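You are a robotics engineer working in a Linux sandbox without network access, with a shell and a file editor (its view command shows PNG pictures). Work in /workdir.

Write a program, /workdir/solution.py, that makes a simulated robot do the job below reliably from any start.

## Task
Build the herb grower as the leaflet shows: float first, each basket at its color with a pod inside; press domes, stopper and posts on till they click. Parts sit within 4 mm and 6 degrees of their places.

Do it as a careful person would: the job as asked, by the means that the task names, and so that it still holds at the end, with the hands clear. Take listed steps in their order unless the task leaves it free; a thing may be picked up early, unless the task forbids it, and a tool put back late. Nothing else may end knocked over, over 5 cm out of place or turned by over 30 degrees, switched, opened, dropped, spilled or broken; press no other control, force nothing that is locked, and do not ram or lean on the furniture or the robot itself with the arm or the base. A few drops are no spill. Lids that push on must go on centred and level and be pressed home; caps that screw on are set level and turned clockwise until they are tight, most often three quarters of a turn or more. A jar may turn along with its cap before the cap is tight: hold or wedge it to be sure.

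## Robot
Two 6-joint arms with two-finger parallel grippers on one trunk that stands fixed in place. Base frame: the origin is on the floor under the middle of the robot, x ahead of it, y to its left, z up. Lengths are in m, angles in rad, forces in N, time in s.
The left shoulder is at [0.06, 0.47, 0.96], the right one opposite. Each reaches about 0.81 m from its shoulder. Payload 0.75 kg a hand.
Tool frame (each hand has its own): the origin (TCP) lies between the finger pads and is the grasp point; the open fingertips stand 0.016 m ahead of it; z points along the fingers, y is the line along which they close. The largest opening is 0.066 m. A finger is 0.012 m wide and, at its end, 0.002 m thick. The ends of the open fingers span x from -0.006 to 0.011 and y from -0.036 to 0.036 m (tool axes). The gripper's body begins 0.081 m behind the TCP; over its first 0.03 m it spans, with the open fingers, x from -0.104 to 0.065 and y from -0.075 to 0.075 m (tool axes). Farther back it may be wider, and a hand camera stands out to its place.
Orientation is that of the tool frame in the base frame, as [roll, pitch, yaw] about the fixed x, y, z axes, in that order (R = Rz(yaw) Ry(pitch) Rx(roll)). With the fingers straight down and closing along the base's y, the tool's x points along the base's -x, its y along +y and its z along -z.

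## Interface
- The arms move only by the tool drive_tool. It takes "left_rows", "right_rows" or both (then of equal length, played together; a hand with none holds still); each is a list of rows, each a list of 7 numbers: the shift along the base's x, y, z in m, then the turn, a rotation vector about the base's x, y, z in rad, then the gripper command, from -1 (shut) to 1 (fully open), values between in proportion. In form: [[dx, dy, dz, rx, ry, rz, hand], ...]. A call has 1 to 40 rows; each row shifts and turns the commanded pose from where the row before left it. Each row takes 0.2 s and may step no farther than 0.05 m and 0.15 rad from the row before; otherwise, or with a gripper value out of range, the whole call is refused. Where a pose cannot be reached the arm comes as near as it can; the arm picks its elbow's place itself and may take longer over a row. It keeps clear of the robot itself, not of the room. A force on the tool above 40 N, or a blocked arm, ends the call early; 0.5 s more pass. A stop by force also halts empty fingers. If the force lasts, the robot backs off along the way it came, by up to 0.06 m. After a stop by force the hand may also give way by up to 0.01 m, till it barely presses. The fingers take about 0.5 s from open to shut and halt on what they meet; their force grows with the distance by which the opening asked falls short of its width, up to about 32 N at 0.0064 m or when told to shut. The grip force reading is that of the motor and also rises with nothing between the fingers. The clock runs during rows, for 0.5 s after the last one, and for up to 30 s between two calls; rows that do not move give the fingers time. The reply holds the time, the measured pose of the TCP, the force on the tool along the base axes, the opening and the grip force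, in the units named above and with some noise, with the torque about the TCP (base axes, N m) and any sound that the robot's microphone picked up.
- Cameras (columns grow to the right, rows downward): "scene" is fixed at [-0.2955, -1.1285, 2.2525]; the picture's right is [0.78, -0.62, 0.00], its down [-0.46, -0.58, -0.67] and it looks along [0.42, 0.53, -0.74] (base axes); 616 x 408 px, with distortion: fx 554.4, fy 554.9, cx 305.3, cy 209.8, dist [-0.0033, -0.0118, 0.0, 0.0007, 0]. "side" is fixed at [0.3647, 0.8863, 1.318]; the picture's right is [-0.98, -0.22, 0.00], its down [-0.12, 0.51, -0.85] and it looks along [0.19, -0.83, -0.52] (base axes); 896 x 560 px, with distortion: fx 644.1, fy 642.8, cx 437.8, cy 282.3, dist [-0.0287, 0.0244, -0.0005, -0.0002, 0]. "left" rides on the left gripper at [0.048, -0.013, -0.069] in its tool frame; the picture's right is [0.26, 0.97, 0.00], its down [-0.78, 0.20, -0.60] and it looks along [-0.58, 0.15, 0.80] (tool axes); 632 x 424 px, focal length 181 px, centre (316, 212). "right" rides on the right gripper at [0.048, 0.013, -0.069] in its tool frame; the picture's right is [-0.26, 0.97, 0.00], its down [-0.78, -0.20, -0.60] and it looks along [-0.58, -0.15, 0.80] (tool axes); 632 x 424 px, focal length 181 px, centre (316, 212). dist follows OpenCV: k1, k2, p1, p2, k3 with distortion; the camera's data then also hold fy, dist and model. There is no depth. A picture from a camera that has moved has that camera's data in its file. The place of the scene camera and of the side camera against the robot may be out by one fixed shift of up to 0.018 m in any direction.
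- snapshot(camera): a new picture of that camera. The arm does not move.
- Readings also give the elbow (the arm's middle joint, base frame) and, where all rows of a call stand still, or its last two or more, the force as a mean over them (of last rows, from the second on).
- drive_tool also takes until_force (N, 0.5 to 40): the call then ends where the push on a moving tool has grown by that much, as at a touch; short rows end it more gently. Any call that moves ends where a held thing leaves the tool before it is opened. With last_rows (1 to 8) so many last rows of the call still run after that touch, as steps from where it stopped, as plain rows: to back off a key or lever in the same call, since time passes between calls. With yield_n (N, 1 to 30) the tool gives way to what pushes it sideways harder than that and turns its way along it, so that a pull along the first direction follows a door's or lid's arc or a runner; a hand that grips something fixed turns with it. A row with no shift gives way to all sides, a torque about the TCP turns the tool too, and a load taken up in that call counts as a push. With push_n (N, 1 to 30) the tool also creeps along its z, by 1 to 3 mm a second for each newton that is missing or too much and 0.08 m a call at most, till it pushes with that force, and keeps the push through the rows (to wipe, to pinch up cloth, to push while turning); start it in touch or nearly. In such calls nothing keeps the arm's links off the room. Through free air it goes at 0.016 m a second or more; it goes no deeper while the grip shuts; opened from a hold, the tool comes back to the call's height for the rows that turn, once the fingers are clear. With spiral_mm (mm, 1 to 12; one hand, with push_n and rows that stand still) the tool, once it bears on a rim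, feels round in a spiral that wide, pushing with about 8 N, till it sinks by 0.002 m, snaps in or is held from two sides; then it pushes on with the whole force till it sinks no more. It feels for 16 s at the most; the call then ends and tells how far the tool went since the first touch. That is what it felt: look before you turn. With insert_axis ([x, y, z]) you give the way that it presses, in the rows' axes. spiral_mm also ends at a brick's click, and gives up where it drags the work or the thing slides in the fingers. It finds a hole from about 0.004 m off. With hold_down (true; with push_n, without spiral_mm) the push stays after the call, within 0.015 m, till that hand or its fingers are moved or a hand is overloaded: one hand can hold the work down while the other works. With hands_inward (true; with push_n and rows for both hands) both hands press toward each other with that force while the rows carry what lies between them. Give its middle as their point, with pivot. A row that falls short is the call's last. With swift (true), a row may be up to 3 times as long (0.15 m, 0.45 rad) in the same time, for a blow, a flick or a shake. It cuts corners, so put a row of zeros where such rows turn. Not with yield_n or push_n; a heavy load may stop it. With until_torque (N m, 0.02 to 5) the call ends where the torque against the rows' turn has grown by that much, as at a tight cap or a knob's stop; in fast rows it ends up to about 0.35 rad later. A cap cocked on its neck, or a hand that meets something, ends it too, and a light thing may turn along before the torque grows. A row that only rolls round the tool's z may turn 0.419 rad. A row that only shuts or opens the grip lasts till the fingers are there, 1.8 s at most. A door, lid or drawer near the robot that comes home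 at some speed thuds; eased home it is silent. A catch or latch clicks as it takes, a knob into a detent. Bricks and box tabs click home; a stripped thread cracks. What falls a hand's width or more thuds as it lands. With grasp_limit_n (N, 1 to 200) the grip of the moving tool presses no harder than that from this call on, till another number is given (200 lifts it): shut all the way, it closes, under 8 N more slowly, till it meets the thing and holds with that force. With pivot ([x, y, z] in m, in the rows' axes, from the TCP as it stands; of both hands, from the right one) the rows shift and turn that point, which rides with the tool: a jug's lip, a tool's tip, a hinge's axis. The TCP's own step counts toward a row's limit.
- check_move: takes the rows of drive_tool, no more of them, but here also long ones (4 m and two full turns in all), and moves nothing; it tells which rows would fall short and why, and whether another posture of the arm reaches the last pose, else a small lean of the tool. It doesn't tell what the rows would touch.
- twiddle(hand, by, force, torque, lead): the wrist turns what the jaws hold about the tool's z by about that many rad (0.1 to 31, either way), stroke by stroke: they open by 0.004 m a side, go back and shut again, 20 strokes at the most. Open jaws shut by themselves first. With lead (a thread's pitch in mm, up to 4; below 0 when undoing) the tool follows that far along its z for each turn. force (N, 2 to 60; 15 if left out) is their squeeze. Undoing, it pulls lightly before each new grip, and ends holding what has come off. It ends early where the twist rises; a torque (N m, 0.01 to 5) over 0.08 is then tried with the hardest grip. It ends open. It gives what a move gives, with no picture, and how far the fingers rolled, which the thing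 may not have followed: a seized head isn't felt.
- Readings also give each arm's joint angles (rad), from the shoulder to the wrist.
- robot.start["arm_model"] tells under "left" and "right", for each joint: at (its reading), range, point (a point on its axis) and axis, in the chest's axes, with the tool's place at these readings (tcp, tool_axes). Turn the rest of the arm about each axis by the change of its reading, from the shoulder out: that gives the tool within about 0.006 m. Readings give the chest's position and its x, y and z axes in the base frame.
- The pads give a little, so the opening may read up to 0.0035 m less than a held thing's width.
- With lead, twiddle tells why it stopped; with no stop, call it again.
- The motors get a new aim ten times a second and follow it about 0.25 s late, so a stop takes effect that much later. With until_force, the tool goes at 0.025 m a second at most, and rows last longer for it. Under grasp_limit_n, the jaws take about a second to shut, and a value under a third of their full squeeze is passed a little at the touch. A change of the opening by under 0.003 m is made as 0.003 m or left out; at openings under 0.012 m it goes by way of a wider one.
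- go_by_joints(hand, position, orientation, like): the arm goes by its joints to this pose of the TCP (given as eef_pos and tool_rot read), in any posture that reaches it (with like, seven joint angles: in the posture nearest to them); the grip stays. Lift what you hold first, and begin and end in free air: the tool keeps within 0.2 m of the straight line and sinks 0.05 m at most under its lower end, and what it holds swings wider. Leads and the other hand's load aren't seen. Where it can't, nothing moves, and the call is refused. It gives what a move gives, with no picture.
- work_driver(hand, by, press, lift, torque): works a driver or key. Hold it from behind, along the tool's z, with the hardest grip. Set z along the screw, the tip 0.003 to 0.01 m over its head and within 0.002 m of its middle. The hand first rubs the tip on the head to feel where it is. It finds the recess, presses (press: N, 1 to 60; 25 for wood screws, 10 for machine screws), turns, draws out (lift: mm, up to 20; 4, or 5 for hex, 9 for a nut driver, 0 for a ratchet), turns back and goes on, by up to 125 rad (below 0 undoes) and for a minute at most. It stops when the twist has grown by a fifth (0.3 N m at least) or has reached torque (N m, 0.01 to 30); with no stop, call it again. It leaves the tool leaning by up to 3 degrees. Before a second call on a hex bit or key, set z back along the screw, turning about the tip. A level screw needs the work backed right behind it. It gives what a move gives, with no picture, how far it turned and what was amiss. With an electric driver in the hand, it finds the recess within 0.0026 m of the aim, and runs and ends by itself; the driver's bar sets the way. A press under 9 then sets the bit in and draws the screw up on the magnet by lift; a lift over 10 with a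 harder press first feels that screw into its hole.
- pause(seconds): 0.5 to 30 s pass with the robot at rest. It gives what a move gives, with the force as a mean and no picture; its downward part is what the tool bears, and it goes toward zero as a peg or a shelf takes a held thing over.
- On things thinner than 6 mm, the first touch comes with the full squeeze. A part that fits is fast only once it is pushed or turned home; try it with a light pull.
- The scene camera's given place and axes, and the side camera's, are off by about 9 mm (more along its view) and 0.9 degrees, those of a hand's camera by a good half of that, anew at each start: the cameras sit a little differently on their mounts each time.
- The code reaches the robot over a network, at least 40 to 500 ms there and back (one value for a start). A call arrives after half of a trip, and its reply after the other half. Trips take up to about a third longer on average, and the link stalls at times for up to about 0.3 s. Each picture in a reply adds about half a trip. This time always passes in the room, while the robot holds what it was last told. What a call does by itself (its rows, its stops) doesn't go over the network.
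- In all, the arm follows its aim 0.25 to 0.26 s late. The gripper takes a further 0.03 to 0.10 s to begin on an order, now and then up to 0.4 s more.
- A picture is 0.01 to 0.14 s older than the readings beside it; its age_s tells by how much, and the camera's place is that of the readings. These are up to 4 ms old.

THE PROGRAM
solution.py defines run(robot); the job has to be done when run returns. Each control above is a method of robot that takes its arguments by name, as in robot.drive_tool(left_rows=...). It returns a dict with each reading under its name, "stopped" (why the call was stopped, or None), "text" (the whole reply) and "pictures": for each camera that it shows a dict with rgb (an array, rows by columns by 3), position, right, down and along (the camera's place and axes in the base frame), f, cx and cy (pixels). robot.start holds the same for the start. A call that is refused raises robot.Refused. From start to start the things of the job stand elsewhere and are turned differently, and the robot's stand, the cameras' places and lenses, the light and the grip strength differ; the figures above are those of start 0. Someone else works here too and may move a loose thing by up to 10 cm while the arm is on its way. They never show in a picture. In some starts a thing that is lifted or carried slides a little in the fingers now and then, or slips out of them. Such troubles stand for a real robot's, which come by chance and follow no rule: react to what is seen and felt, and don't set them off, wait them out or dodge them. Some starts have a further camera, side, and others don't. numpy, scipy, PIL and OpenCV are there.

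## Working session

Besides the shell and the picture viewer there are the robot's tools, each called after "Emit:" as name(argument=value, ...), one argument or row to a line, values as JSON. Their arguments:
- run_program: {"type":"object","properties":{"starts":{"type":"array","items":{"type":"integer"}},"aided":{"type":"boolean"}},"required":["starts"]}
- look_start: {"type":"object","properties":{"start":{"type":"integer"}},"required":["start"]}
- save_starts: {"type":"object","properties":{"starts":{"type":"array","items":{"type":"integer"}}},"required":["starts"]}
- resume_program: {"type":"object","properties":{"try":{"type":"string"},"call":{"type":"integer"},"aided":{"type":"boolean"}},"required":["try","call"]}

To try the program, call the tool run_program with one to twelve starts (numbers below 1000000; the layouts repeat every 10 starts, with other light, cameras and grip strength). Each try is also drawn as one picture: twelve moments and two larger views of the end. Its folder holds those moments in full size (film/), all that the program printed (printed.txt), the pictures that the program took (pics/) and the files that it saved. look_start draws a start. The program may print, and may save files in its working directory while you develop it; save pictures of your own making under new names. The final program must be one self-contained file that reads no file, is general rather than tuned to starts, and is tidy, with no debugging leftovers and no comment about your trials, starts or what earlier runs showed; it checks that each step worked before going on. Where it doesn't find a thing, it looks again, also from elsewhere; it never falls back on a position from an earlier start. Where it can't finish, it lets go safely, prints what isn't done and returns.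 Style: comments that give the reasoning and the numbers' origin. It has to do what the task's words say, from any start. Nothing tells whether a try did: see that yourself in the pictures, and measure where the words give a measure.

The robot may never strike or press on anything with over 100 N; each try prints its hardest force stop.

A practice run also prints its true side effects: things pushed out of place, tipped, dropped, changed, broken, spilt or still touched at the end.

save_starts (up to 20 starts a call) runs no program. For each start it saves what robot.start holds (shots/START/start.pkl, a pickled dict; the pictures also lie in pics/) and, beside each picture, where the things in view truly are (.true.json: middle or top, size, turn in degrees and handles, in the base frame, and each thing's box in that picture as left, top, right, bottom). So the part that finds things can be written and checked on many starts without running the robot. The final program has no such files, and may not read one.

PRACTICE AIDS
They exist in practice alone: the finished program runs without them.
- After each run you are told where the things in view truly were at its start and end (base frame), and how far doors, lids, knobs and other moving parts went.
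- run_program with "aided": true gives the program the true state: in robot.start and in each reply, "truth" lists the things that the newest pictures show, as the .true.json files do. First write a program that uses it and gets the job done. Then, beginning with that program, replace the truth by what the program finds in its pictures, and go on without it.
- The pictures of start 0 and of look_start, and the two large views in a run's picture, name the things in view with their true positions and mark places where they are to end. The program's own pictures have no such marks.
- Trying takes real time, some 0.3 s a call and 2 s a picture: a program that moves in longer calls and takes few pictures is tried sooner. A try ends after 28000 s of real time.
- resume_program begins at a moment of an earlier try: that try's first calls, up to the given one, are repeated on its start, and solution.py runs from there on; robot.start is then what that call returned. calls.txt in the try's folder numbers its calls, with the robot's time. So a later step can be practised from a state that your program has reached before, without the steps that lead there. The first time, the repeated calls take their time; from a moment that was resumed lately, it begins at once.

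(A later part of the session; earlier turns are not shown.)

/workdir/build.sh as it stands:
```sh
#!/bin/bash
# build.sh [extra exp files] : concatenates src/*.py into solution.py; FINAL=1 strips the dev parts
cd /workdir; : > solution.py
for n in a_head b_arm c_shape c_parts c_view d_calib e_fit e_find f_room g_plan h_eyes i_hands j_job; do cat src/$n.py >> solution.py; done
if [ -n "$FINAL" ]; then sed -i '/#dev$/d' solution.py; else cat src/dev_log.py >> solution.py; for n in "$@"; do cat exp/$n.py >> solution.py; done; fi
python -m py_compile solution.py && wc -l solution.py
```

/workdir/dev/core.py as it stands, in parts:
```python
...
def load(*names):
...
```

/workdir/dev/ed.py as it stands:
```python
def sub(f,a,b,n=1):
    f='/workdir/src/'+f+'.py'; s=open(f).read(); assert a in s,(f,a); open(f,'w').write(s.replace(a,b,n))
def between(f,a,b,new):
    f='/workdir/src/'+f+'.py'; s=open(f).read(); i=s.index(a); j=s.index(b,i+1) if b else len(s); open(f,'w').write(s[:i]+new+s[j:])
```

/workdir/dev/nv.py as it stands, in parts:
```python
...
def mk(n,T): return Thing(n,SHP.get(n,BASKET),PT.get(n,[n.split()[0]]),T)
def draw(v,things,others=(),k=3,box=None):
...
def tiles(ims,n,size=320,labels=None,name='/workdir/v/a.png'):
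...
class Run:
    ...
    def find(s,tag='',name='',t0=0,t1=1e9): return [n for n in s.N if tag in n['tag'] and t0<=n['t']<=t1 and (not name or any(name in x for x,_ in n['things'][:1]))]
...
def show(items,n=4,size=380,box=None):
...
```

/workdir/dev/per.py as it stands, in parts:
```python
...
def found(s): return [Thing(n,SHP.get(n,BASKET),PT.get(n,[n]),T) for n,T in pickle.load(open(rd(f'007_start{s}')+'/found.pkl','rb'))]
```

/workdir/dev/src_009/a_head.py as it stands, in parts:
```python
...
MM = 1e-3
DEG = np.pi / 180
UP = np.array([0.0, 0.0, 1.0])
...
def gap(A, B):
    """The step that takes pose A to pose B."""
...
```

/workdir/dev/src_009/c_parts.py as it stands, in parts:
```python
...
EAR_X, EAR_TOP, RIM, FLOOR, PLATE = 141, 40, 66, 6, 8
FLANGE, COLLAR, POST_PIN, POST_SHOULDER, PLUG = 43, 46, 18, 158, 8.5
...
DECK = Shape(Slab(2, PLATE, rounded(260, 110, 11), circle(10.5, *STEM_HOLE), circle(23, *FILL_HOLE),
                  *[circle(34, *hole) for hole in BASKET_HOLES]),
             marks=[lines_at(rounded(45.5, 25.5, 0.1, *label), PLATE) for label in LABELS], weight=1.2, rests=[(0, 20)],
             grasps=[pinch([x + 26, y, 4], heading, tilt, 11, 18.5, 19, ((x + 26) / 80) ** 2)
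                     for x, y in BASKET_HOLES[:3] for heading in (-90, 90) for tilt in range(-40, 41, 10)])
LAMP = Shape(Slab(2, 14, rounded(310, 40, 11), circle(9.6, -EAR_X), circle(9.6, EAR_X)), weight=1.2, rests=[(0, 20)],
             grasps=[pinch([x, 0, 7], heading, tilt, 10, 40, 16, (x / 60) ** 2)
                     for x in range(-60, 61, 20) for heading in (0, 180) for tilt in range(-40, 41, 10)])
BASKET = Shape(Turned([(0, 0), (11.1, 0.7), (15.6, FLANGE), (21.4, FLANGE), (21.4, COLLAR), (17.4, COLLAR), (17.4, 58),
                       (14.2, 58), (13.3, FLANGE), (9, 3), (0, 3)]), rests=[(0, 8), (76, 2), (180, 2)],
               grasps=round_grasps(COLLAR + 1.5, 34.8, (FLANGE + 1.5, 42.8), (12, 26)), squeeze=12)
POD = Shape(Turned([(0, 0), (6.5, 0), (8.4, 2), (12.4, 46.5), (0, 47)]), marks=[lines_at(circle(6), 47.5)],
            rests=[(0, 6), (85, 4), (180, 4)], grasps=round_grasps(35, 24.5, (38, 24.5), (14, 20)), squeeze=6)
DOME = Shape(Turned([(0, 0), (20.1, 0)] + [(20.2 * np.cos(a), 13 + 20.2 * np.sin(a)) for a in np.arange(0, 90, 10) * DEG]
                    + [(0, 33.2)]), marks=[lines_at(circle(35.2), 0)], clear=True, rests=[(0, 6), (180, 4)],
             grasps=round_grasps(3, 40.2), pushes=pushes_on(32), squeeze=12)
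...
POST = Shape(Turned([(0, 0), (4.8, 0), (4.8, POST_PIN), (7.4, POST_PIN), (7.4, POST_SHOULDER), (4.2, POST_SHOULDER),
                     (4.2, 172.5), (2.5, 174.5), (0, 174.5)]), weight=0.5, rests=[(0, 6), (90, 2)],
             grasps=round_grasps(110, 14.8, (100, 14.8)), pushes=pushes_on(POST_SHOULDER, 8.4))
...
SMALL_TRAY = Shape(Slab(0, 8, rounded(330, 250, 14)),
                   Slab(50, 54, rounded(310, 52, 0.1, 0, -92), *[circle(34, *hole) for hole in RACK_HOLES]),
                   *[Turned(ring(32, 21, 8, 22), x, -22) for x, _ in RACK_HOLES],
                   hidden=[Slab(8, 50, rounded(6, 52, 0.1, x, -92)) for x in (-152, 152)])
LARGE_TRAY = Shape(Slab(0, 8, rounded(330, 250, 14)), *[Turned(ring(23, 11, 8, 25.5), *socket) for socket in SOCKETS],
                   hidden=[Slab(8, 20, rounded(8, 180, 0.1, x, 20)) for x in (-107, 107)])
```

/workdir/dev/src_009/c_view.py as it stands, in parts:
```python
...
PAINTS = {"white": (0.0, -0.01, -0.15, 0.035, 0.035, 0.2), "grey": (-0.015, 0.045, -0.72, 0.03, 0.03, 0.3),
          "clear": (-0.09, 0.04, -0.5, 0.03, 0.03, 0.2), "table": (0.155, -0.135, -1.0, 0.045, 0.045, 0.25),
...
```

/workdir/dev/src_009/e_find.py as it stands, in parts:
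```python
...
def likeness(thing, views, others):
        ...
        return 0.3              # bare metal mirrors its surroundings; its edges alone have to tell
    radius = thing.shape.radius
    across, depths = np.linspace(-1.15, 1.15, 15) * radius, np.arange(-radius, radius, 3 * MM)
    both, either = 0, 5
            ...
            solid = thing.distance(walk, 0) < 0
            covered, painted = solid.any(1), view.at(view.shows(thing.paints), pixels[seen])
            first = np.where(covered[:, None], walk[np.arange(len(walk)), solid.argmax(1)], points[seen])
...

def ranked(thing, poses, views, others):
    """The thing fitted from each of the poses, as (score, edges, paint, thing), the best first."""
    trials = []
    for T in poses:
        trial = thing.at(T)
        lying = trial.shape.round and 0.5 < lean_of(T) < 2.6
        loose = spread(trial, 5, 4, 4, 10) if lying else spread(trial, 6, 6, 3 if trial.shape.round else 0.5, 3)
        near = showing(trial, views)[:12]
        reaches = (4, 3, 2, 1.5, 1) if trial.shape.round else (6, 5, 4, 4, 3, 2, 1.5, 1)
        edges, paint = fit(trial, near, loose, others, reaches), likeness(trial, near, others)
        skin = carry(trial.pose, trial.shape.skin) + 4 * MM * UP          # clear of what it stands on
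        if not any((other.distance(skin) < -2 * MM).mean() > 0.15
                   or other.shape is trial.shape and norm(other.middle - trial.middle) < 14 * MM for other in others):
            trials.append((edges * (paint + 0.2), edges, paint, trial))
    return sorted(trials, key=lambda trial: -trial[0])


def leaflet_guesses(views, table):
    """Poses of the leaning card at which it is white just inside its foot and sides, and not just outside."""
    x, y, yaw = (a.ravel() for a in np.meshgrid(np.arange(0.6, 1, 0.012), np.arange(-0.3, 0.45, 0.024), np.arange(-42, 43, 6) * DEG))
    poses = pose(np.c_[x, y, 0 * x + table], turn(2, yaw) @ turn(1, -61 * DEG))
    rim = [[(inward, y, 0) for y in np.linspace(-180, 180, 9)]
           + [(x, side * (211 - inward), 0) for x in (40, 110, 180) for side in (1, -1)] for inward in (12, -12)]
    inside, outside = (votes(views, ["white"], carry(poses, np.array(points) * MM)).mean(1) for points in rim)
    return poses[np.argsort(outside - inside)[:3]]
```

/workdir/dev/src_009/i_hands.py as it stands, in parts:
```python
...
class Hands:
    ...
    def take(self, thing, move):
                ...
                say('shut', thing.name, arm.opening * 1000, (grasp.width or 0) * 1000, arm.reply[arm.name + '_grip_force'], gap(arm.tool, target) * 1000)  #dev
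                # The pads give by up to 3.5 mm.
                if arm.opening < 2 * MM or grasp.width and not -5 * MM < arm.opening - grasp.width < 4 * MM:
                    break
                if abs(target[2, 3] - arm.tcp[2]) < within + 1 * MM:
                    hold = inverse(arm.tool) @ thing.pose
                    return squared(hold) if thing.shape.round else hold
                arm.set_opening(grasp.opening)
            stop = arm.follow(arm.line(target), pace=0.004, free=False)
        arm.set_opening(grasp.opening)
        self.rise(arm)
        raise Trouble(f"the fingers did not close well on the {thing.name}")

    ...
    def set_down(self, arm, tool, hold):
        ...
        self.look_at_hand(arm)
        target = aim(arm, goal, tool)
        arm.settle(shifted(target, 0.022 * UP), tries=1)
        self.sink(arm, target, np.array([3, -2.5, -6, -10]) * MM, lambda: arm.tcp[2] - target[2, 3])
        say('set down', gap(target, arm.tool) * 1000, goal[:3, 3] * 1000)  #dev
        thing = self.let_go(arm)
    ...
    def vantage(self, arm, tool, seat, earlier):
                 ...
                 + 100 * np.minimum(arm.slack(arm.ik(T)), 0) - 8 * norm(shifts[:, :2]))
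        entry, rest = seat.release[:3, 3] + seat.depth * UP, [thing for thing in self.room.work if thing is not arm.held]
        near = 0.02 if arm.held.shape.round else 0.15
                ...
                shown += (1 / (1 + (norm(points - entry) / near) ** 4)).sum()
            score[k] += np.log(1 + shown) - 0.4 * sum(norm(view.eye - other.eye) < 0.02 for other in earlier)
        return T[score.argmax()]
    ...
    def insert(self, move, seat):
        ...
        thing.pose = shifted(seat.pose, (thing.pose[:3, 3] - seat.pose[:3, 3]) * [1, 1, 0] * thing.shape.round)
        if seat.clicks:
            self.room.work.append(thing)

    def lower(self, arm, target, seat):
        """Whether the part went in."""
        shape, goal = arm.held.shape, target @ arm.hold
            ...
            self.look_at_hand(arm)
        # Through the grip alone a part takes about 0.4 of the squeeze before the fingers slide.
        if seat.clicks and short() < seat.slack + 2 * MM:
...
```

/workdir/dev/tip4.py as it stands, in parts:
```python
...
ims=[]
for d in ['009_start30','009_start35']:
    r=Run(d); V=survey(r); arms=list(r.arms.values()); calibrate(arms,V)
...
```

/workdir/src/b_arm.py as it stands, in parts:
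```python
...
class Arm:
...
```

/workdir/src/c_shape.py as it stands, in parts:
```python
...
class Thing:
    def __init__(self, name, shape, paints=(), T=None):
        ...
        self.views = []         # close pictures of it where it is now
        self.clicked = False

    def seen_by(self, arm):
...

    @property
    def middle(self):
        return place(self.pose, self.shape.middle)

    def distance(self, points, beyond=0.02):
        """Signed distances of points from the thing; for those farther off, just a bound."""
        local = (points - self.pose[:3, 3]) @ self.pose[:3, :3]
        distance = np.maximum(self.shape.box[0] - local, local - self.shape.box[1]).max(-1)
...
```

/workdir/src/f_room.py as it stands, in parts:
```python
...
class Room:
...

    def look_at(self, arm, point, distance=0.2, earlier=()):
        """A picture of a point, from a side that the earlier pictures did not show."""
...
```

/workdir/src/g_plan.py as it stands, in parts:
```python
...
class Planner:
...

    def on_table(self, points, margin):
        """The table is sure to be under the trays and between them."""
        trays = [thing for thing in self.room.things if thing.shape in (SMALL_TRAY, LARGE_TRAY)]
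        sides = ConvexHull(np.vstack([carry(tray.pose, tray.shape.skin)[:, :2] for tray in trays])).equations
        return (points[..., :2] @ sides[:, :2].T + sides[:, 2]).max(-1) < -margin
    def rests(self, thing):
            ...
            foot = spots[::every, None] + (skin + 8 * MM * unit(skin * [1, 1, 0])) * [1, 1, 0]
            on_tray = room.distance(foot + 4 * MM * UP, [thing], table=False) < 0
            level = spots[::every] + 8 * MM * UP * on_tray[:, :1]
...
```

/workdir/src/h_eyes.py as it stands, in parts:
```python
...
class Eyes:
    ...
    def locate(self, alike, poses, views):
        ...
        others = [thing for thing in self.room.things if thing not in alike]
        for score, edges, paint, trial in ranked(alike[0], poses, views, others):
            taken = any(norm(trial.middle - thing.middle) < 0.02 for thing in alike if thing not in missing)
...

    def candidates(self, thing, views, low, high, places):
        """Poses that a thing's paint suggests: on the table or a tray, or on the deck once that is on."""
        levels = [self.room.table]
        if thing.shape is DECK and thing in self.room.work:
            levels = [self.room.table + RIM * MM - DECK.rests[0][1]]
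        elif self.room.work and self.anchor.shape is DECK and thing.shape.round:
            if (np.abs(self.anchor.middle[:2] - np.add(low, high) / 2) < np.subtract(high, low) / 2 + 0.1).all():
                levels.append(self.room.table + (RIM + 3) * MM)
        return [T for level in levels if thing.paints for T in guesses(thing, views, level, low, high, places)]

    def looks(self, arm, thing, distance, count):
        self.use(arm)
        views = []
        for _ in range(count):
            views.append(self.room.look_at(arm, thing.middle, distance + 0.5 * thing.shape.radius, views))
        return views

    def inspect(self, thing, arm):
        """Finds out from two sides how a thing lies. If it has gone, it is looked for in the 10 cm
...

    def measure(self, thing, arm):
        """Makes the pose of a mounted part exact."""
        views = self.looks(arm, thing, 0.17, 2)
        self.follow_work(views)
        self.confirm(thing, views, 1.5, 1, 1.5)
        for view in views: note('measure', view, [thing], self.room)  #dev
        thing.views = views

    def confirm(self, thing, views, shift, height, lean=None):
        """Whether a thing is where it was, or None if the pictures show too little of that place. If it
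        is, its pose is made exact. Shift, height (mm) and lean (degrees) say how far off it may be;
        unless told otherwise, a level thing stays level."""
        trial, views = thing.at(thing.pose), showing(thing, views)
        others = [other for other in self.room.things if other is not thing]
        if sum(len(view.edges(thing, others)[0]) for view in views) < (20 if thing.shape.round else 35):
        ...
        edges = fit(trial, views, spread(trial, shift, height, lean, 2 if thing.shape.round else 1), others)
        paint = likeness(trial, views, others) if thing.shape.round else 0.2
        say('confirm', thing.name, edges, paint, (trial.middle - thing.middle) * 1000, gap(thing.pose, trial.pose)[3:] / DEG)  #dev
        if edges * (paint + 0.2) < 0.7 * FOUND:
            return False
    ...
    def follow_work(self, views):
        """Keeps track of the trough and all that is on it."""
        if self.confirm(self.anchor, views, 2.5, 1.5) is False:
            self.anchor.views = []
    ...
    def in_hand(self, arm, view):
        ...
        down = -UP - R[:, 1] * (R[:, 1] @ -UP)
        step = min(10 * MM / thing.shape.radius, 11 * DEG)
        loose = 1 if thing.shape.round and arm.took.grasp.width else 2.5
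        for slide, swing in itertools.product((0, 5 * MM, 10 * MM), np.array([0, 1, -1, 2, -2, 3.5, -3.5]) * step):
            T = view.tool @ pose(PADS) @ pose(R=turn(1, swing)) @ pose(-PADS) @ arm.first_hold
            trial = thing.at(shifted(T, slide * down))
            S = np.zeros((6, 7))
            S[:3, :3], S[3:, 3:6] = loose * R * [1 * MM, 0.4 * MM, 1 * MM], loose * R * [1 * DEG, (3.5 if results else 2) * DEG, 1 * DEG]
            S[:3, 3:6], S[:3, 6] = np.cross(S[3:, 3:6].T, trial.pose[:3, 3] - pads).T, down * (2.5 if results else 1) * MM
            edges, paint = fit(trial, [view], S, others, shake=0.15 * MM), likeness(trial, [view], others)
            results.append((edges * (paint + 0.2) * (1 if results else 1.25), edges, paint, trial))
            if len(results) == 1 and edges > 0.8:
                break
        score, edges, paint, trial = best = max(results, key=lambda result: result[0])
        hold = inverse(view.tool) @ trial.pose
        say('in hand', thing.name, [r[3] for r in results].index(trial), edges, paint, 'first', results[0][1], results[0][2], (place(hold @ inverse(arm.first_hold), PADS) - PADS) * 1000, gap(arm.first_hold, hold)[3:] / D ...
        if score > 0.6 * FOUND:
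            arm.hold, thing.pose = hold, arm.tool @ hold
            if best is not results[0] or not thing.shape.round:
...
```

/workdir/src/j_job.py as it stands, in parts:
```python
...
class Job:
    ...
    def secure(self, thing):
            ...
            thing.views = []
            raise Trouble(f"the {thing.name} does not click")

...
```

```bash
cd /workdir; python dev/tr.py 009_start30 1640 1900 pod trough '=====|pick|place|in hand|TROUBLE|shut|set down|locate|short|impro|thud|left the' '(.6,-.25)' | cut -c1-190 | head -50
```

```text
1641 set down [ 1.   0.  -2.7  5.8 -2.7 -1.6] [426.  -24.  739.7]   TRUE [ 187. -386.   -2.] tilt 0 at [ 685. -255.  771.]
1647   [188] set down   TRUE [ 187. -386.   -2.] tilt 0 at [ 685. -255.  771.]
1647 pick pod left 1.42   TRUE [ 187. -386.   -2.] tilt 0 at [ 685. -255.  771.]
1663 locate pod 0.92 0.57 lean 0.34 [427.8 -22.4 763.1] [ 1.4  2.4 -0.1]   TRUE [ 187. -386.   -2.] tilt 0 at [ 685. -255.  771.]
1663 pick pod left 1.02   TRUE [ 187. -386.   -2.] tilt 0 at [ 685. -255.  771.]
1679 shut pod 23.7 24.5 7.6 [-1.2  0.8  0.5  1.1  5.8  3.7]   TRUE [ 187. -386.   -2.] tilt 0 at [ 685. -255.  771.]
1682 in hand pod 0 0.84 0.61 first 0.84 0.61 [ 0.   0.  -0.1] [ 0.3 -0.1  0.1] w 23.7   TRUE [ 187. -386.   -2.] tilt 0 at [ 685. -255.  771.]
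1682 place pod left True 1.03   TRUE [ 187. -386.   -2.] tilt 0 at [ 685. -255.  771.]
1696 in hand pod 0 0.88 0.61 first 0.88 0.61 [ 0.1 -0.   0. ] [ 0.1 -0.3  0.1] w 23.7   TRUE [ 187. -386.   -2.] tilt 0 at [ 685. -255.  771.]
1706 short -1.1   TRUE [ 187. -386.   -2.] tilt 0 at [ 685. -255.  771.]
1718 locate pod 0.7 0.58 lean 4.45 [502.5 142.3 795.8] [ 0.4  1.5 -1.5]   TRUE [ 187. -386.   -2.] tilt 0 at [ 685. -255.  771.]
1718 ===== pod in the red basket   TRUE [ 187. -386.   -2.] tilt 0 at [ 685. -255.  771.]
1734 locate pod 0.7 0.51 lean 167.44 [ 697.3 -250.3  764.8] [ 8.4  3.9 -4.7]   TRUE [ 187. -386.   -2.] tilt 0 at [ 685. -255.  771.]
1734 pick pod right 8.79   TRUE [ 187. -386.   -2.] tilt 0 at [ 685. -255.  771.]
1756 shut pod 20.3 20.0 4.9 [-2.1  4.3 -0.7 -3.3  3.5 10.6]   TRUE [ 189. -386.   -1.] tilt 9 at [ 687. -255.  772.]
1758 in hand pod 5 0.68 0.63 first 0.51 0.61 [-2.7 -0.1 -0.4] [-0.4 35.5 -0.2] w 20.2   TRUE [ 190. -387.   56.] tilt 9 at [ 688. -256.  829.]
1758 TROUBLE no arm can take the pod to its place   TRUE [ 190. -387.   56.] tilt 9 at [ 688. -256.  829.]
1761 TROUBLE no arm can take the pod to its place   TRUE [ 191. -387.   57.] tilt 9 at [ 689. -256.  830.]
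1763 TROUBLE no arm can take the pod to its place   TRUE [ 191. -387.   58.] tilt 9 at [ 689. -256.  831.]
1765 TROUBLE no arm can take the pod to its place   TRUE [ 191. -387.   58.] tilt 9 at [ 689. -256.  831.]
1767 TROUBLE no arm can take the pod to its place   TRUE [ 191. -387.   59.] tilt 9 at [ 689. -256.  832.]
1769 TROUBLE no arm can take the pod to its place   TRUE [ 191. -386.   59.] tilt 9 at [ 689. -255.  832.]
1773 in hand pod 0 0.66 0.61 first 0.66 0.61 [-0.6 -0.1 -0.4] [0.1 1.9 0. ] w 20.2   TRUE [ 188. -383.   29.] tilt 9 at [ 686. -252.  802.]
1784 set down [-45.  -12.    3.1   7.9 -19.3   3.5] [ 696.8 -256.2  787.7]   TRUE [ 150. -398.    5.] tilt 39 at [ 648. -267.  778.]
1790   [201] set down   TRUE [ 157. -404.  -15.] tilt 85 at [ 655. -273.  758.]
```

```bash
cd /workdir; cat > /tmp/e.py <<'E'
import sys; sys.path.insert(0,'dev')
from ed import *
# --- ranking
between('e_find','def ranked(thing, poses, views, others):','def leaflet_guesses','''def ranked(thing, poses, views, others):
    """The thing fitted from each of the poses, as (score, edges, paint, thing), the best first."""
    trials = []
    for T in poses:
        trial = thing.at(T)
        lying = trial.shape.round and 0.5 < lean_of(T) < 2.6
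        loose = spread(trial, 5, 4, 4, 10) if lying else spread(trial, 6, 6, 3 if trial.shape.round else 0.5, 3)
        near = showing(trial, views)[:12]
        reaches = (4, 3, 2, 1.5, 1) if trial.shape.round else (6, 5, 4, 4, 3, 2, 1.5, 1)
        edges, paint = fit(trial, near, loose, others, reaches), likeness(trial, near, others)
        skin = carry(trial.pose, trial.shape.skin) + 4 * MM * UP          # clear of what it stands on
        # Where pictures leave it open, a thing is rather as it was than not, and rather not upside down.
        belief = 1.12 if T is thing.pose else 0.88 if lean_of(T) > 2.6 else 1
        if not any((other.distance(skin) < -2 * MM).mean() > 0.15
                   or other.shape is trial.shape and norm(other.middle - trial.middle) < 14 * MM for other in others):
            trials.append((belief * edges * (paint + 0.2), edges, paint, trial))
    return sorted(trials, key=lambda trial: -trial[0])


def slid_along(trials, views, others):
    """A long thing's long edges fit wherever it is along them, so the best trial is also tried
    slid either way, unless nearly all its edges were found."""
    if not trials or trials[0][3].shape.round or trials[0][1] > 0.8:
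        return trials
    best = trials[0][3]
    poses = [best.pose @ pose([side * far * MM, 0, 0]) for far in (12, 25, 38, 51) for side in (1, -1)]
    return sorted(trials + ranked(best, poses, views, others), key=lambda trial: -trial[0])


''')
sub('h_eyes',"in ranked(alike[0], poses, views, others):","in slid_along(ranked(alike[0], poses, views, others), views, others):")
# --- looking
between('f_room','    def look_at(self, arm, point',None,'''    def in_sight(self, arm, T, thing):
        """The points of a thing's edges that a picture from a tool pose would show."""
        others = [other.at(T @ arm.hold) if other is arm.held else other for other in self.things]
        return arm.imagine(T).edges(thing, others)[0]

    def look_at(self, arm, thing, distance, earlier=()):
        """A picture that shows much of a thing, from a side that the earlier pictures did not show."""
        T, sight, far = self.lookouts(arm, thing.middle, distance)
        if not len(T):
            raise Trouble(f"the {arm.name} hand cannot look at the {thing.name}")
        score = -0.12 * np.abs(arm.ik(T) - arm.q).max(-1) - 3 * far - 0.3 * norm(sight[:, :2])
        if earlier:
            score += np.min([norm(sight - unit(thing.middle - view.eye)) + 0.15 * norm(T[:, :3, 0] - view.tool[:3, 0])
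                             for view in earlier], axis=0)
        best = np.argsort(-score)[:30 if thing.shape.round else 90]
        shown = np.array([len(self.in_sight(arm, T[k], thing)) for k in best])
        self.travel(arm, T[best[np.argmax(score[best] + (1 if thing.shape.round else 3) * shown / (shown.max() + 1))]])
        return arm.look()
''')
sub('h_eyes',"self.room.look_at(arm, thing.middle, distance","self.room.look_at(arm, thing, distance")
between('i_hands','        entry, rest = seat.release[:3, 3]','            score[k] += np.log(1 + shown)','''        entry, near = seat.release[:3, 3] + seat.depth * UP, 0.02 if arm.held.shape.round else 0.15
        for k in np.flatnonzero(score > score.max() - 3):
            shown = sum((1 / (1 + (norm(self.room.in_sight(arm, T[k], base) - entry) / near) ** 4)).sum()
                        for base in (seat.bases if arm.held.shape is not LAMP else [self.eyes.anchor]))
''')
sub('i_hands',"0.4 * sum(norm(view.eye - other.eye) < 0.02 for other in earlier)","0.4 * sum(norm(T[k, :3, 3] - view.tool[:3, 3]) < 0.02 for view in earlier)")
between('h_eyes','    def candidates(self','    def looks(self','''    def candidates(self, thing, views, low, high, places):
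        """Poses that a thing's paint suggests: on the table or a tray, or on the deck once that is on."""
        room = self.room
        if not thing.paints:
            return []
        if thing.shape is DECK and thing in room.work:
            return guesses(thing, views, room.table + RIM * MM - DECK.rests[0][1], low, high, places)
        poses = guesses(thing, views, room.table, low, high, places)
        if room.work and self.anchor.shape is DECK and thing.shape.round:
            def over_deck(T):
                return (np.abs(place(inverse(self.anchor.pose) @ T, thing.shape.middle)[:2]) < DECK.box[1, :2]).all()

            poses = [T for T in poses if not over_deck(T)]
            if (np.abs(self.anchor.middle[:2] - np.add(low, high) / 2) < np.subtract(high, low) / 2 + 0.13).all():
                poses += filter(over_deck, guesses(thing, views, room.table + (RIM + 3) * MM, low, high, places))
        return poses

''')
between('h_eyes','    def measure(self, thing, arm):','    def confirm(self','''    def measure(self, thing, arm):
        """Makes the pose of a part in its seat exact. A post that has not clicked leans in its socket,
        by up to 8 degrees. If the part is not there, it is left without views, to be searched for."""
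        views = self.looks(arm, thing, 0.17, 2)
        self.follow_work(views)
        if thing.shape is POST and not thing.clicked:
            upright = pose(thing.pose[:3, 3])
            leans = [nudged(upright, np.array([0, 0, 0, x, y, 0]) * DEG) for x in range(-8, 9, 4) for y in range(-8, 9, 4)]
            trials = ranked(thing, leans, views, [other for other in self.room.things if other is not thing])
            thing.pose = trials[0][3].pose if trials else thing.pose
        thing.views = views if self.confirm(thing, views, 1.5, 2.5, 2 if thing.shape.round else 0.7, least=FOUND) else []
        for view in views: note('measure', view, [thing], self.room)  #dev

''')
sub('h_eyes',"def confirm(self, thing, views, shift, height, lean=None):","def confirm(self, thing, views, shift, height, lean=None, least=0.7 * FOUND):")
sub('h_eyes',"if edges * (paint + 0.2) < 0.7 * FOUND:","if edges * (paint + 0.2) < least:")
sub('h_eyes',"paint = likeness(trial, views, others) if thing.shape.round else 0.2","paint = likeness(trial, views, others) if thing.shape.round else 0.3")
sub('h_eyes',"self.confirm(self.anchor, views, 2.5, 1.5) is False","self.confirm(self.anchor, views, 2.5, 1.5, least=0.85 * FOUND) is False")
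# --- in hand
between('h_eyes','        step = min(10 * MM / thing.shape.radius','            T = view.tool @ pose(PADS)','''        step = min(10 * MM / thing.shape.radius, 11 * DEG)
        swings = [k * step for k in sorted(range(-6, 7), key=abs) if abs(k) * step < 40 * DEG]
        loose = 1 if thing.shape.round and arm.took.grasp.width else 2.5
        for slide, swing in itertools.product((0, 5 * MM, 10 * MM), swings):
''')
sub('h_eyes',"[1 * MM, 0.4 * MM, 1 * MM]","[1 * MM, 0.6 * MM, 1 * MM]")
between('h_eyes','            results.append((edges * (paint + 0.2)','            if len(results) == 1','''            # By chance a wrong pose finds up to 0.15 more of its edges than a fair one; a real slip shows far more.
            results.append((edges + 0.2 * paint * (not thing.shape.clear) - 0.18 * bool(results), edges, paint, trial))
''')
sub('h_eyes',"        score, edges, paint, trial = best = max","        _, edges, paint, trial = best = max")
sub('h_eyes',"        if score > 0.6 * FOUND:\n","        if edges > (0.4 if best is results[0] else 0.6):\n")
# --- rests
sub('g_plan','''    def on_table(self, points, margin):
        """The table is sure to be under the trays and between them."""
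        trays = [thing for thing in self.room.things if thing.shape in (SMALL_TRAY, LARGE_TRAY)]
        sides = ConvexHull(np.vstack([carry(tray.pose, tray.shape.skin)[:, :2] for tray in trays])).equations''','''    @property
    def trays(self):
        return [thing for thing in self.room.things if thing.shape in (SMALL_TRAY, LARGE_TRAY)]

    def on_table(self, points, margin):
        """The table is sure to be under the trays and between them."""
        sides = ConvexHull(np.vstack([carry(tray.pose, tray.shape.skin)[:, :2] for tray in self.trays])).equations''')
sub('g_plan',"on_tray = room.distance(foot + 4 * MM * UP, [thing], table=False) < 0","on_tray = np.any([tray.distance(foot + 4 * MM * UP) < 0 for tray in self.trays], axis=0)")
E
python /tmp/e.py; grep -n "confirm" runs/009_start3[578]/out.txt | grep -E "trough|deck" | awk '{print $3,$4}' | sort | awk '{a[$1]=a[$1]" "$2} END{for(k in a) print k,a[k]}' | cut -c1-900
```

```text
trough  0.47 0.52 0.55 0.58 0.6 0.62 0.64 0.65 0.66 0.66 0.68 0.7 0.7 0.71 0.72 0.73 0.74 0.74 0.74 0.75 0.76 0.77 0.77 0.77 0.78 0.79 0.79 0.79 0.81 0.82 0.84 0.85 0.85 0.88 hidden hidden
deck  0.16 0.19 0.38 0.38 0.48 0.49 0.54 0.55 0.56 0.59 0.59 0.6 0.62 0.63 0.63 0.63 0.66 0.67 0.68 0.73 0.75 0.76 0.79 0.8 0.8 0.8 0.8 0.83 0.83 0.84 0.84 0.85 0.85 0.85 0.85 0.86 0.86 0.86 0.87 0.87 0.87 0.87 0.88 0.88 0.88 0.88 0.88 0.89 0.89 0.89 0.89 0.9 0.9 0.9 0.9 0.9 0.9 0.9 0.9 0.9 0.91 0.91 0.91 0.91 0.91 0.91 0.91 0.91 0.91 0.92 0.92 0.92 0.92 0.92 0.92 0.92 0.92 0.92 0.92 0.92 0.93 0.93 0.93 0.93 0.93 0.93 0.93 0.93 0.93 0.93 0.93 0.93 0.93 0.93 0.93 0.93 0.93 0.94 0.94 0.94 0.94 0.94 0.94 0.94 0.94 0.94 0.94 0.94 0.94 0.94 0.94 0.94 0.94 0.94 0.95 0.95 0.95 0.95 0.95 0.95 0.95 0.95 0.95 0.95 0.95 0.95 0.95 0.95 0.96 0.96 0.96 0.96 0.97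 0.97 0.97 hidden hidden hidden hidden hidden hidden hidden hidden hidden hidden hidden hidden hidden
```

```bash
cd /workdir; cat > /tmp/e.py <<'E'
import sys; sys.path.insert(0,'dev')
from ed import *
sub('h_eyes',"if thing.shape.round else 0.3","if thing.shape.round else 0.2")
sub('h_eyes',"self.confirm(self.anchor, views, 2.5, 1.5, least=0.85 * FOUND) is False","self.confirm(self.anchor, views, 2.5, 1.5) is False")
E
python /tmp/e.py
cat >> dev/nv.py <<'E'
def recal(r):
    import pickle; E=pickle.load(open('/workdir/dev/cal.pkl','rb'))[r.d.split('/')[-1]]
    for a,e in zip(r.arms.values(),E): a.errors=e
    r.V={}
E
cat > dev/dm.py <<'E'
from nv import *
import nv; nv.say=lambda *a:0
S={0:[],1:[]}; ims=[]
for d in ['009_start35','009_start37','009_start38']:
    r=Run(d); recal(r)
    for n in r.N:
        if n['tag'] not in('line up','push','inspect','measure'): continue
        R=[mk(*x) for x in n['room']]; deck=[t for t in R if t.shape is DECK][0]
        if deck.pose[2,3]<.79: continue
        v=r.view(n['k']); B=[t for t in R if t.shape is BASKET and abs(t.pose[2,3]-deck.pose[2,3]+.035)<.006 and norm(t.middle-deck.middle)<.12]
        if len(B)<4 or n['t']<r.find('held','dome')[0]['t']: continue
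        old=deck.pose; e=fit(deck,[v],spread(deck,2.5,1.5,0,1),[t for t in R if t is not deck])
        if e<.7: continue
        for t in R:
            if t is not deck and norm(t.middle-deck.middle)<.17 and t.shape.round and t not in [] and t.pose[2,3]<deck.pose[2,3]+.02: t.pose=deck.pose@inverse(old)@t.pose
        for b in B:
            seat=b.pose@pose([0,0,.046]); on=[t for t in R if t.shape is DOME and norm(t.pose[:3,3]-seat[:3,3])<.008]
            t=mk('dome',seat); O=[x for x in R if x not in on]
            if len(v.edges(t,O)[0])<45 or norm(v.eye-t.middle)>.25: continue
            e=fit(t,[v],spread(t,1.5,2.5,2,2),O); p=likeness(t,[v],O); S[len(on)].append((e,p,(t.pose[2,3]-seat[2,3])*1e3))
            if len(S[len(on)])%9==1 and len(ims)<16: ims.append(draw(v,[t],O,k=5,box=10))
for k in S: print(k,len(S[k]),np.percentile(S[k],[2,10,50,90,98],axis=0).T.round(2).tolist())
tiles(ims,6,260)
E
python dev/dm.py
```

```text
0 36 [[0.43, 0.48, 0.64, 0.72, 0.77], [0.0, 0.0, 0.0, 0.0, 0.08], [-3.22, -2.34, -0.93, 0.18, 0.82]]
1 125 [[0.64, 0.68, 0.78, 0.85, 0.88], [0.0, 0.0, 0.13, 0.34, 0.47], [-1.35, -0.77, 0.03, 1.18, 2.15]]
```

View /workdir/v/a.png

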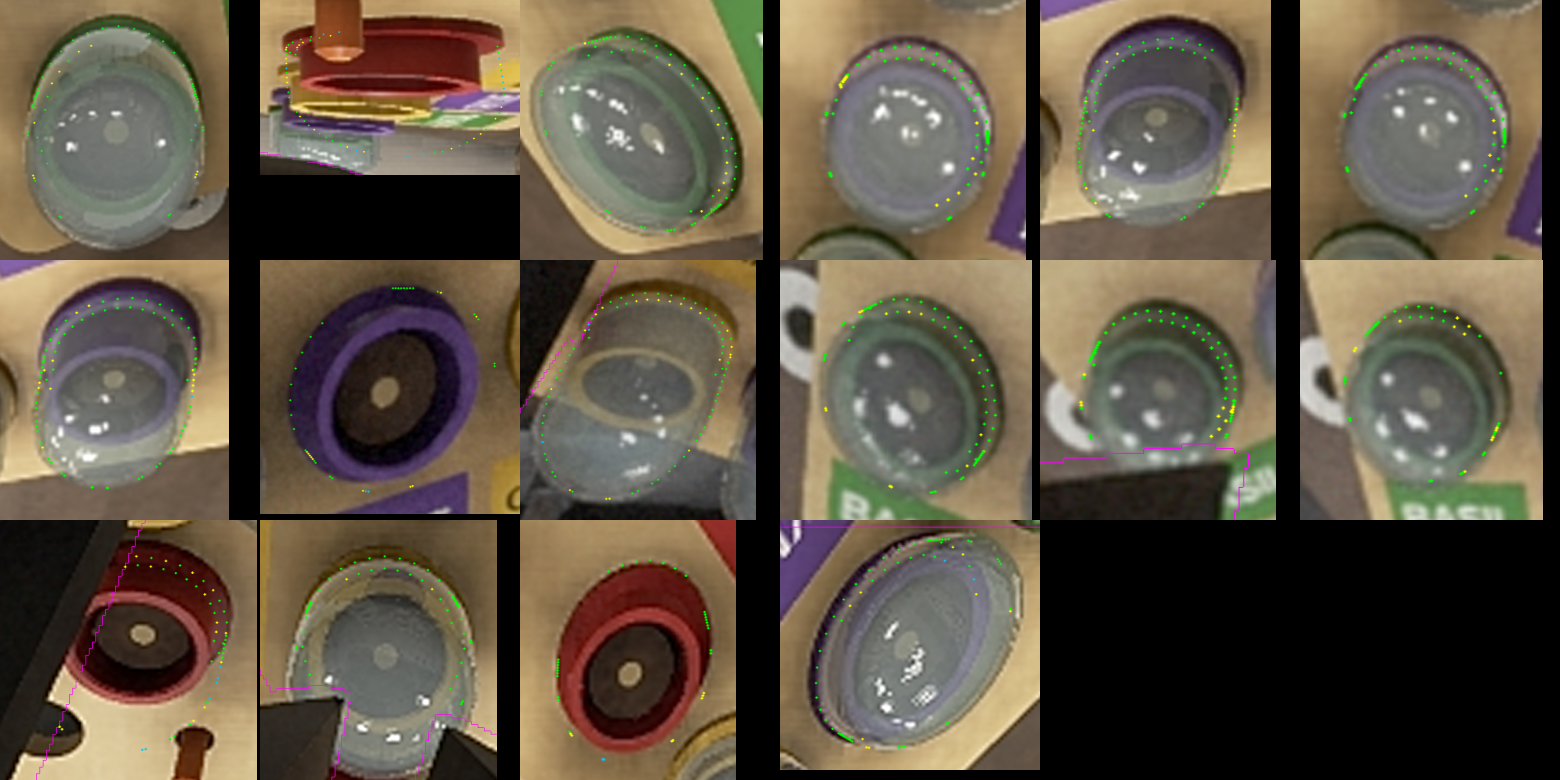

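```bash
cd /workdir; cat > dev/dm2.py <<'E'
from nv import *
import nv; nv.say=lambda *a:0
from collections import defaultdict
H=defaultdict(list); Hu=defaultdict(list)
for d in ['009_start35','009_start37','009_start38','008_start39']:
    r=Run(d)
    for n in r.N:
        if n['tag'] not in('line up','push','inspect','measure','hover','set down'): continue
        R=[mk(*x) for x in n['room']]; trays=[t for t in R if 'tray' in t.name]; v=r.view(n['k'])
        for t in R:
            if t.shape is not DOME or norm(v.eye-t.middle)>.25 or norm(v.tool[:3,3]-t.middle)<.03: continue
            z=t.pose[2,3]; where='deck' if z>.8 else 'tray' if min(x.distance(t.pose[None,:3,3]-[0,0,.004])[0] for x in trays)<.003 else 'table'
            P=t.middle+np.random.default_rng(0).uniform(-.009,.009,(60,3)); uv=v.project(P)[0]; ok=(v.at(v.clear,uv)>0)&v.unhidden(P,[x for x in R if x is not t and x.shape not in(BASKET,POD)])
            if ok.sum()<30: continue
            v.shows(['clear']); H[where,d[-2:]].append(np.bincount(v.at(v.labels,uv[ok]),minlength=len(PAINTS))/ok.sum()); Hu[where,d[-2:]].append(np.median(hue_of(v.at(v.rgb,uv[ok]))-v.arm.white,0))
for k in sorted(H): print(k,len(H[k]),{p:round(float(x),2) for p,x in zip(PAINTS,np.mean(H[k],0)) if x>.03},np.median(Hu[k],0).round(2).tolist(),np.std(Hu[k],0).round(2).tolist())
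E
python dev/dm2.py
```

```text
('deck', '35') 67 {'white': 0.12, 'grey': 0.57, 'clear': 0.24, 'other': 0.03} [-0.03999999910593033, 0.0, -0.7300000190734863] [0.019999999552965164, 0.019999999552965164, 0.10999999940395355]
('deck', '37') 47 {'white': 0.1, 'grey': 0.6, 'clear': 0.26} [-0.03999999910593033, 0.019999999552965164, -0.7599999904632568] [0.009999999776482582, 0.009999999776482582, 0.07999999821186066]
('deck', '38') 53 {'white': 0.05, 'grey': 0.38, 'clear': 0.5} [-0.05999999865889549, 0.019999999552965164, -0.800000011920929] [0.03999999910593033, 0.05999999865889549, 0.05999999865889549]
('deck', '39') 14 {'white': 0.08, 'grey': 0.17, 'clear': 0.35, 'peat': 0.1, 'bamboo': 0.04, 'purple': 0.08, 'red': 0.03, 'other': 0.12} [-0.05000000074505806, 0.0, -0.6700000166893005] [0.12999999523162842, 0.07000000029802322, 0.3499999940395355]
('table', '35') 12 {'white': 0.03, 'grey': 0.34, 'clear': 0.62} [-0.05000000074505806, 0.009999999776482582, -0.5299999713897705] [0.009999999776482582, 0.009999999776482582, 0.07999999821186066]
('table', '37') 32 {'white': 0.04, 'grey': 0.26, 'clear': 0.69} [-0.05999999865889549, 0.029999999329447746, -0.5600000023841858] [0.009999999776482582, 0.009999999776482582, 0.10000000149011612]
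('table', '38') 12 {'grey': 0.05, 'clear': 0.93} [-0.07000000029802322, 0.019999999552965164, -0.5899999737739563] [0.009999999776482582, 0.0, 0.07999999821186066]
('table', '39') 8 {'grey': 0.11, 'clear': 0.88} [-0.05999999865889549, 0.019999999552965164, -0.5699999928474426] [0.0, 0.0, 0.03999999910593033]
('tray', '35') 95 {'white': 0.04, 'clear': 0.96} [-0.10999999940395355, 0.05999999865889549, -0.44999998807907104] [0.009999999776482582, 0.009999999776482582, 0.09000000357627869]
('tray', '37') 64 {'clear': 0.96} [-0.07999999821186066, 0.05000000074505806, -0.41999998688697815] [0.009999999776482582, 0.0, 0.09000000357627869]
('tray', '38') 134 {'clear': 0.94} [-0.10000000149011612, 0.03999999910593033, -0.5199999809265137] [0.07000000029802322, 0.10000000149011612, 0.25]
('tray', '39') 59 {'grey': 0.05, 'clear': 0.92} [-0.09000000357627869, 0.03999999910593033, -0.41999998688697815] [0.019999999552965164, 0.0, 0.07000000029802322]
```

```bash
cd /workdir; cat > /tmp/e.py <<'E'
import sys; sys.path.insert(0,'dev')
from ed import *
sub('e_find','''    radius = thing.shape.radius
    across, depths''','''    radius, paints = thing.shape.radius, thing.paints
    trays = [other.distance(thing.middle[None], 1)[0] for other in others if other.shape in (SMALL_TRAY, LARGE_TRAY)]
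    if thing.shape.clear and trays and min(trays) > 0.03:
        paints = paints + ["grey"]          # on anything darker than the tray a dome looks like the tray
    across, depths''')
sub('e_find',"covered, painted = solid.any(1), view.at(view.shows(thing.paints), pixels[seen])","covered, painted = solid.any(1), view.at(view.shows(paints), pixels[seen])")
sub('h_eyes','''        poses = guesses(thing, views, room.table, low, high, places)
        if room.work''','''        poses = guesses(thing, views, room.table, low, high, places)
        if thing.shape.clear and room.work:
            thing = Thing(thing.name, thing.shape, thing.paints + ["grey"])
            poses += guesses(thing, views, room.table, low, high, places)
        if room.work''')

# --- hands
between('i_hands','''                # The pads give by up to 3.5 mm.''','''            stop = arm.follow(arm.line(target), pace=0.004, free=False)
        arm.set_opening''','''                # The pads give by up to 3.5 mm.
                wider = arm.opening - (grasp.width or min(arm.opening, 2 * thing.shape.box[1, 0]))
                if arm.opening < 2 * MM or wider < -5 * MM:
                    break
                if wider > 3 * MM:          # the fingertips have caught a flange or shoulder just below
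                    target = shifted(target, 2 * MM * UP)
                elif abs(target[2, 3] - arm.tcp[2]) < within + 1 * MM:
                    hold = inverse(arm.tool) @ thing.pose
                    return squared(hold) if thing.shape.round else hold
                arm.set_opening(grasp.opening)
''')
sub('i_hands','''        target = aim(arm, goal, tool)
        arm.settle(shifted(target, 0.022 * UP), tries=1)''','''        target = aim(arm, goal, tool)
        if arm.slack(arm.ik(target)) < -0.03:       # it has swung too far in the fingers to be righted here
            target = tool
        arm.settle(shifted(target, 0.022 * UP), tries=1)''')
sub('i_hands','''        if seat.clicks:
            self.room.work.append(thing)
''','''        if seat.clicks:
            self.room.work.append(thing)
        else:
            self.eyes.measure(thing, arm)
''')
between('i_hands','''        # Through the grip alone''','''        say('short\'''','''        # Through the grip alone a part takes from 0.4 of the squeeze on; then the fingers just slide.
        if seat.clicks and short() < seat.slack + 2 * MM:
            self.bear(arm, arm.hold[:3, 3], np.arange(4.5, (0.8 if shape is POST else 0.45) * shape.squeeze, 4.5))
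''')
between('i_hands','    def push_home(self, thing, move):',None,'''    def poke(self, thing, seat, move):
        """Presses with shut fingers on a part that sits in its seat but has not clicked."""
        arm, planned = move.arm, thing.pose
        self.eyes.use(arm)
        arm.grip = -1.0
        self.room.travel(arm, shifted(move.tool, 0.035 * UP))
        view = arm.look()
        self.eyes.follow_work([view])
        note('push', view, [thing, self.eyes.anchor], self.room)  #dev
        target = thing.pose @ inverse(planned) @ move.tool
        arm.settle(shifted(target, (seat.depth + 4 * MM) * UP))
        self.sink(arm, target, np.array([3, -3, -6]) * MM, lambda: arm.tcp[2] - target[2, 3])
        # Higher up it would be on the rim, and lower down the fingers have missed it.
        if -4 * MM < arm.tcp[2] - target[2, 3] < seat.slack:
            self.bear(arm, place(inverse(target) @ thing.pose, thing.shape.height * UP), FIRM)
        say('pushed', thing.name, gap(target, arm.tool) * 1000)  #dev
        self.rise(arm, 0.035)

    def drive_in(self, post, seat, move):
        """Takes a post that has not clicked by its top pin, sets it upright and presses on its shoulder."""
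        arm = move.arm
        arm.hold = arm.first_hold = self.take(post, move)
        arm.held, arm.took = post, move
        upright = aim(arm, seat.pose, arm.tool)
        arm.follow(arm.line(shifted(upright, (arm.tcp[2] - upright[2, 3]) * UP)), pace=0.004, free=False)
        self.bear(arm, PADS, FIRM)
        say('pushed', post.name, gap(upright, arm.tool) * 1000)  #dev
        self.let_go(arm)
        post.pose = seat.pose
''')
sub('i_hands','''

class Seat:''','''FIRM = np.arange(6, 40, 5)      # N; push fits take 5 to 45, and the robot stops itself at 40


class Seat:''')
sub('i_hands',"norm(arm.tcp - over[:3, 3]) > 10 * MM:","norm(arm.tcp - over[:3, 3]) > 12 * MM:")
sub('i_hands',"-5 * MM < off[2] <","-8 * MM < off[2] <")
between('c_shape','def pushes_on(','\n\nclass Shape','''def pushes_on(height, width=0):
    """Ways to press on a round thing at a height: the lower corner of the fingertips bears on its axis,
    or, with the fingers shut on a pin of that width, on the shoulder beside the pin."""
    return [Grasp(pose((height * UP - R @ (TIP + [np.clip(tilt / 3, -TIP_REACH, TIP_REACH), 0, 0])) * MM, R), width * MM, 3 * width * MM)
            for tilt in range(-40, 41, 5) for R in [tool_axes(0, tilt * DEG)]]
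''')
sub('c_parts',"pushes=pushes_on(POST_SHOULDER, 8.4)","pushes=pushes_on(POST_SHOULDER + 2.5, 8.4)")
sub('c_parts',"(0, 0), (4.8, 0), (4.8, POST_PIN), (7.4, POST_PIN)","(0, 0), (4.3, 0), (4.3, POST_PIN), (7.4, POST_PIN)")
sub('c_parts',"10, 40, 16, (x / 60) ** 2)\n                     for x in range(-60, 61, 20)","10, 40, 16, (x / 22) ** 2)\n                     for x in range(-40, 41, 10)")
sub('g_plan',"costs = np.array([strain(arm, tools) + 0.1 * norm(arm.tcp - thing.middle) for arm in self.arms])","costs = np.array([strain(arm, tools) + 1.5 * norm(arm.tcp - thing.middle) for arm in self.arms])")
# --- job
between('j_job','    def secure(self, thing):','    def mount(self','''    def secure(self, thing, seat):
        """Presses on a part till it clicks. If it will not, pictures have to tell how it sits."""
        if not self.eyes.anchor.views:
            self.eyes.inspect(self.eyes.anchor, self.nearest_arm(thing))
        move = self.planner.pushing(thing)
        arm, clicks = move.arm, move.arm.clicks
        if thing.shape is POST:
            self.eyes.measure(thing, arm)
            if thing.views:
                self.hands.drive_in(thing, seat, self.planner.pushing(thing))
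        else:
            self.hands.poke(thing, seat, move)
        thing.clicked = arm.clicks > clicks
        if not thing.clicked:
            self.room.work.remove(thing)
            self.eyes.measure(thing, arm)
            raise Trouble(f"the {thing.name} does not click")

''')
sub('j_job',"self.secure(thing)","self.secure(thing, seat)")
sub('j_job','''            move = self.planner.next_move(thing, seat.release)
''','''            try:
                move = self.planner.next_move(thing, seat.release)
            except Trouble:
                self.hands.put_back(holder)
                raise
''')
E
python /tmp/e.py; grep -n "clicks" src/*.py | cut -c1-170
```

```text
src/b_arm.py:38:        self.clicks = 0                         # how many have been heard
src/b_arm.py:132:        self.clicks += bool(re.search("heard:.*(snap|click)", reply["text"]))
src/i_hands.py:17:    def __init__(self, name, bases, point, depth, slack, clicks=False, slides=0):
src/i_hands.py:19:        self.depth, self.slack, self.clicks, self.slides = depth * MM, slack * MM, clicks, slides * MM
src/i_hands.py:34:        return norm(off[:2]) < 5 * MM and -8 * MM < off[2] < self.slack * (1 if self.clicks else 0.7) and lean_of(thing.pose) < 8 * DEG
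src/i_hands.py:188:        thing, clicks = arm.held, arm.clicks
src/i_hands.py:199:            if self.lower(arm, target, seat) or arm.clicks > clicks:
src/i_hands.py:205:        thing.clicked = arm.clicks > clicks
src/i_hands.py:208:        if seat.clicks:
src/i_hands.py:228:        if seat.clicks and short() < seat.slack + 2 * MM:
src/i_hands.py:234:        """Presses harder and harder till it clicks."""
src/i_hands.py:235:        over, clicks = arm.tool, arm.clicks
src/i_hands.py:239:            if stop or arm.clicks > clicks or norm(arm.tcp - over[:3, 3]) > 12 * MM:
src/j_job.py:65:        ears = [Seat("post", trough, (x, 0, EAR_TOP - POST_PIN), POST_PIN, 10, clicks=True) for x in (-EAR_X, EAR_X)]
src/j_job.py:71:                [(Seat(f"dome on the {basket.name}", [basket], (0, 0, COLLAR), 12, 7.5, clicks=True), self.domes)
src/j_job.py:73:                [(Seat("stopper", deck, (*FILL_HOLE, PLATE - PLUG), PLUG, 5.5, clicks=True), [self.stopper])],
src/j_job.py:137:        """Presses on a part till it clicks. If it will not, pictures have to tell how it sits."""
src/j_job.py:141:        arm, clicks = move.arm, move.arm.clicks
src/j_job.py:148:        thing.clicked = arm.clicks > clicks
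src/j_job.py:162:                if seat.clicks and not thing.clicked:
```

```bash
cd /workdir; cat > /tmp/e.py <<'E'
import sys; sys.path.insert(0,'dev')
from ed import *
sub('i_hands',"arm.tcp[2] - target[2, 3] < seat.slack:\n            self.bear(arm, place","arm.tcp[2] - target[2, 3] < seat.slack + 2 * MM:\n            self.bear(arm, place")
sub('i_hands','''        thing.clicked = arm.clicks > clicks
        self.let_go(arm)
''','''        self.let_go(arm)
        thing.clicked = arm.clicks > clicks
''')
sub('c_shape',"        self.clicked = False\n","        self.clicked, self.presses = False, 0\n")
between('j_job','    def secure(self, thing, seat):','    def mount(self','''    def secure(self, thing, seat):
        """Presses on a part till it clicks. If it will not, pictures have to tell how it sits."""
        if not self.eyes.anchor.views:
            self.eyes.inspect(self.eyes.anchor, self.nearest_arm(thing))
        move, clicks = self.planner.pushing(thing), [arm.clicks for arm in self.arms]
        if thing.shape is POST:
            self.eyes.measure(thing, move.arm)
            if thing.views:
                self.hands.drive_in(thing, seat, self.planner.pushing(thing))
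        else:
            self.hands.poke(thing, seat, move)
        thing.clicked, thing.presses = clicks != [arm.clicks for arm in self.arms], thing.presses + 1
        if not thing.clicked:
            self.room.work.remove(thing)
            self.eyes.measure(thing, move.arm)
            if thing.presses < 3 or not (thing.views and seat.holds(thing)):
                raise Trouble(f"the {thing.name} does not click")
            print(f"The {seat.name} sits in its place, but no click was heard.")
            self.room.work.append(thing)

''')
E
python /tmp/e.py; ./build.sh; (python dev/fake2.py 20 2>&1 | tail -25 | cut -c1-200) ; python dev/d2.py 009_start34 009_start30 009_start36
```

```text
2115 solution.py
  File "/workdir/solution.py", line 2046, in mount
    self.advance(thing, seat)
    ~~~~~~~~~~~~^^^^^^^^^^^^^
  File "/workdir/solution.py", line 1992, in advance
    self.place_trough()
    ~~~~~~~~~~~~~~~~~^^
  File "/workdir/solution.py", line 1969, in place_trough
    self.eyes.inspect(self.trough, self.nearest_arm(self.trough))
    ~~~~~~~~~~~~~~~~~^^^^^^^^^^^^^^^^^^^^^^^^^^^^^^^^^^^^^^^^^^^^
  File "/workdir/solution.py", line 1520, in inspect
    views = self.looks(arm, thing, distance, count) if reach else self.survey()
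            ~~~~~~~~~~^^^^^^^^^^^^^^^^^^^^^^^^^^^^^
  File "/workdir/solution.py", line 1512, in looks
    views.append(self.room.look_at(arm, thing, distance + 0.5 * thing.shape.radius, views))
                 ~~~~~~~~~~~~~~~~~^^^^^^^^^^^^^^^^^^^^^^^^^^^^^^^^^^^^^^^^^^^^^^^^^^^^^^^^
  File "/workdir/solution.py", line 1186, in look_at
    shown = np.array([len(self.in_sight(arm, T[k], thing)) for k in best])
                          ~~~~~~~~~~~~~^^^^^^^^^^^^^^^^^^
  File "/workdir/solution.py", line 1174, in in_sight
    return arm.imagine(T).edges(thing, others)[0]
           ~~~~~~~~~~~^^^
  File "/workdir/solution.py", line 251, in imagine
    return View(self, self.picture, self.ik(T) - self.errors[:6])
                      ^^^^^^^^^^^^
AttributeError: 'Arm' object has no attribute 'picture'
009_start34 40s 22  low [(0.43, 'post'), (0.44, 'post'), (0.46, 'leaflet')] stopper lean 0 []
009_start30 41s 22  low [(0.38, 'post'), (0.42, 'post'), (0.49, 'leaflet')] stopper lean 0 []
009_start36 42s 22  low [(0.4, 'leaflet'), (0.41, 'dome'), (0.44, 'post')] stopper lean 85 []
```

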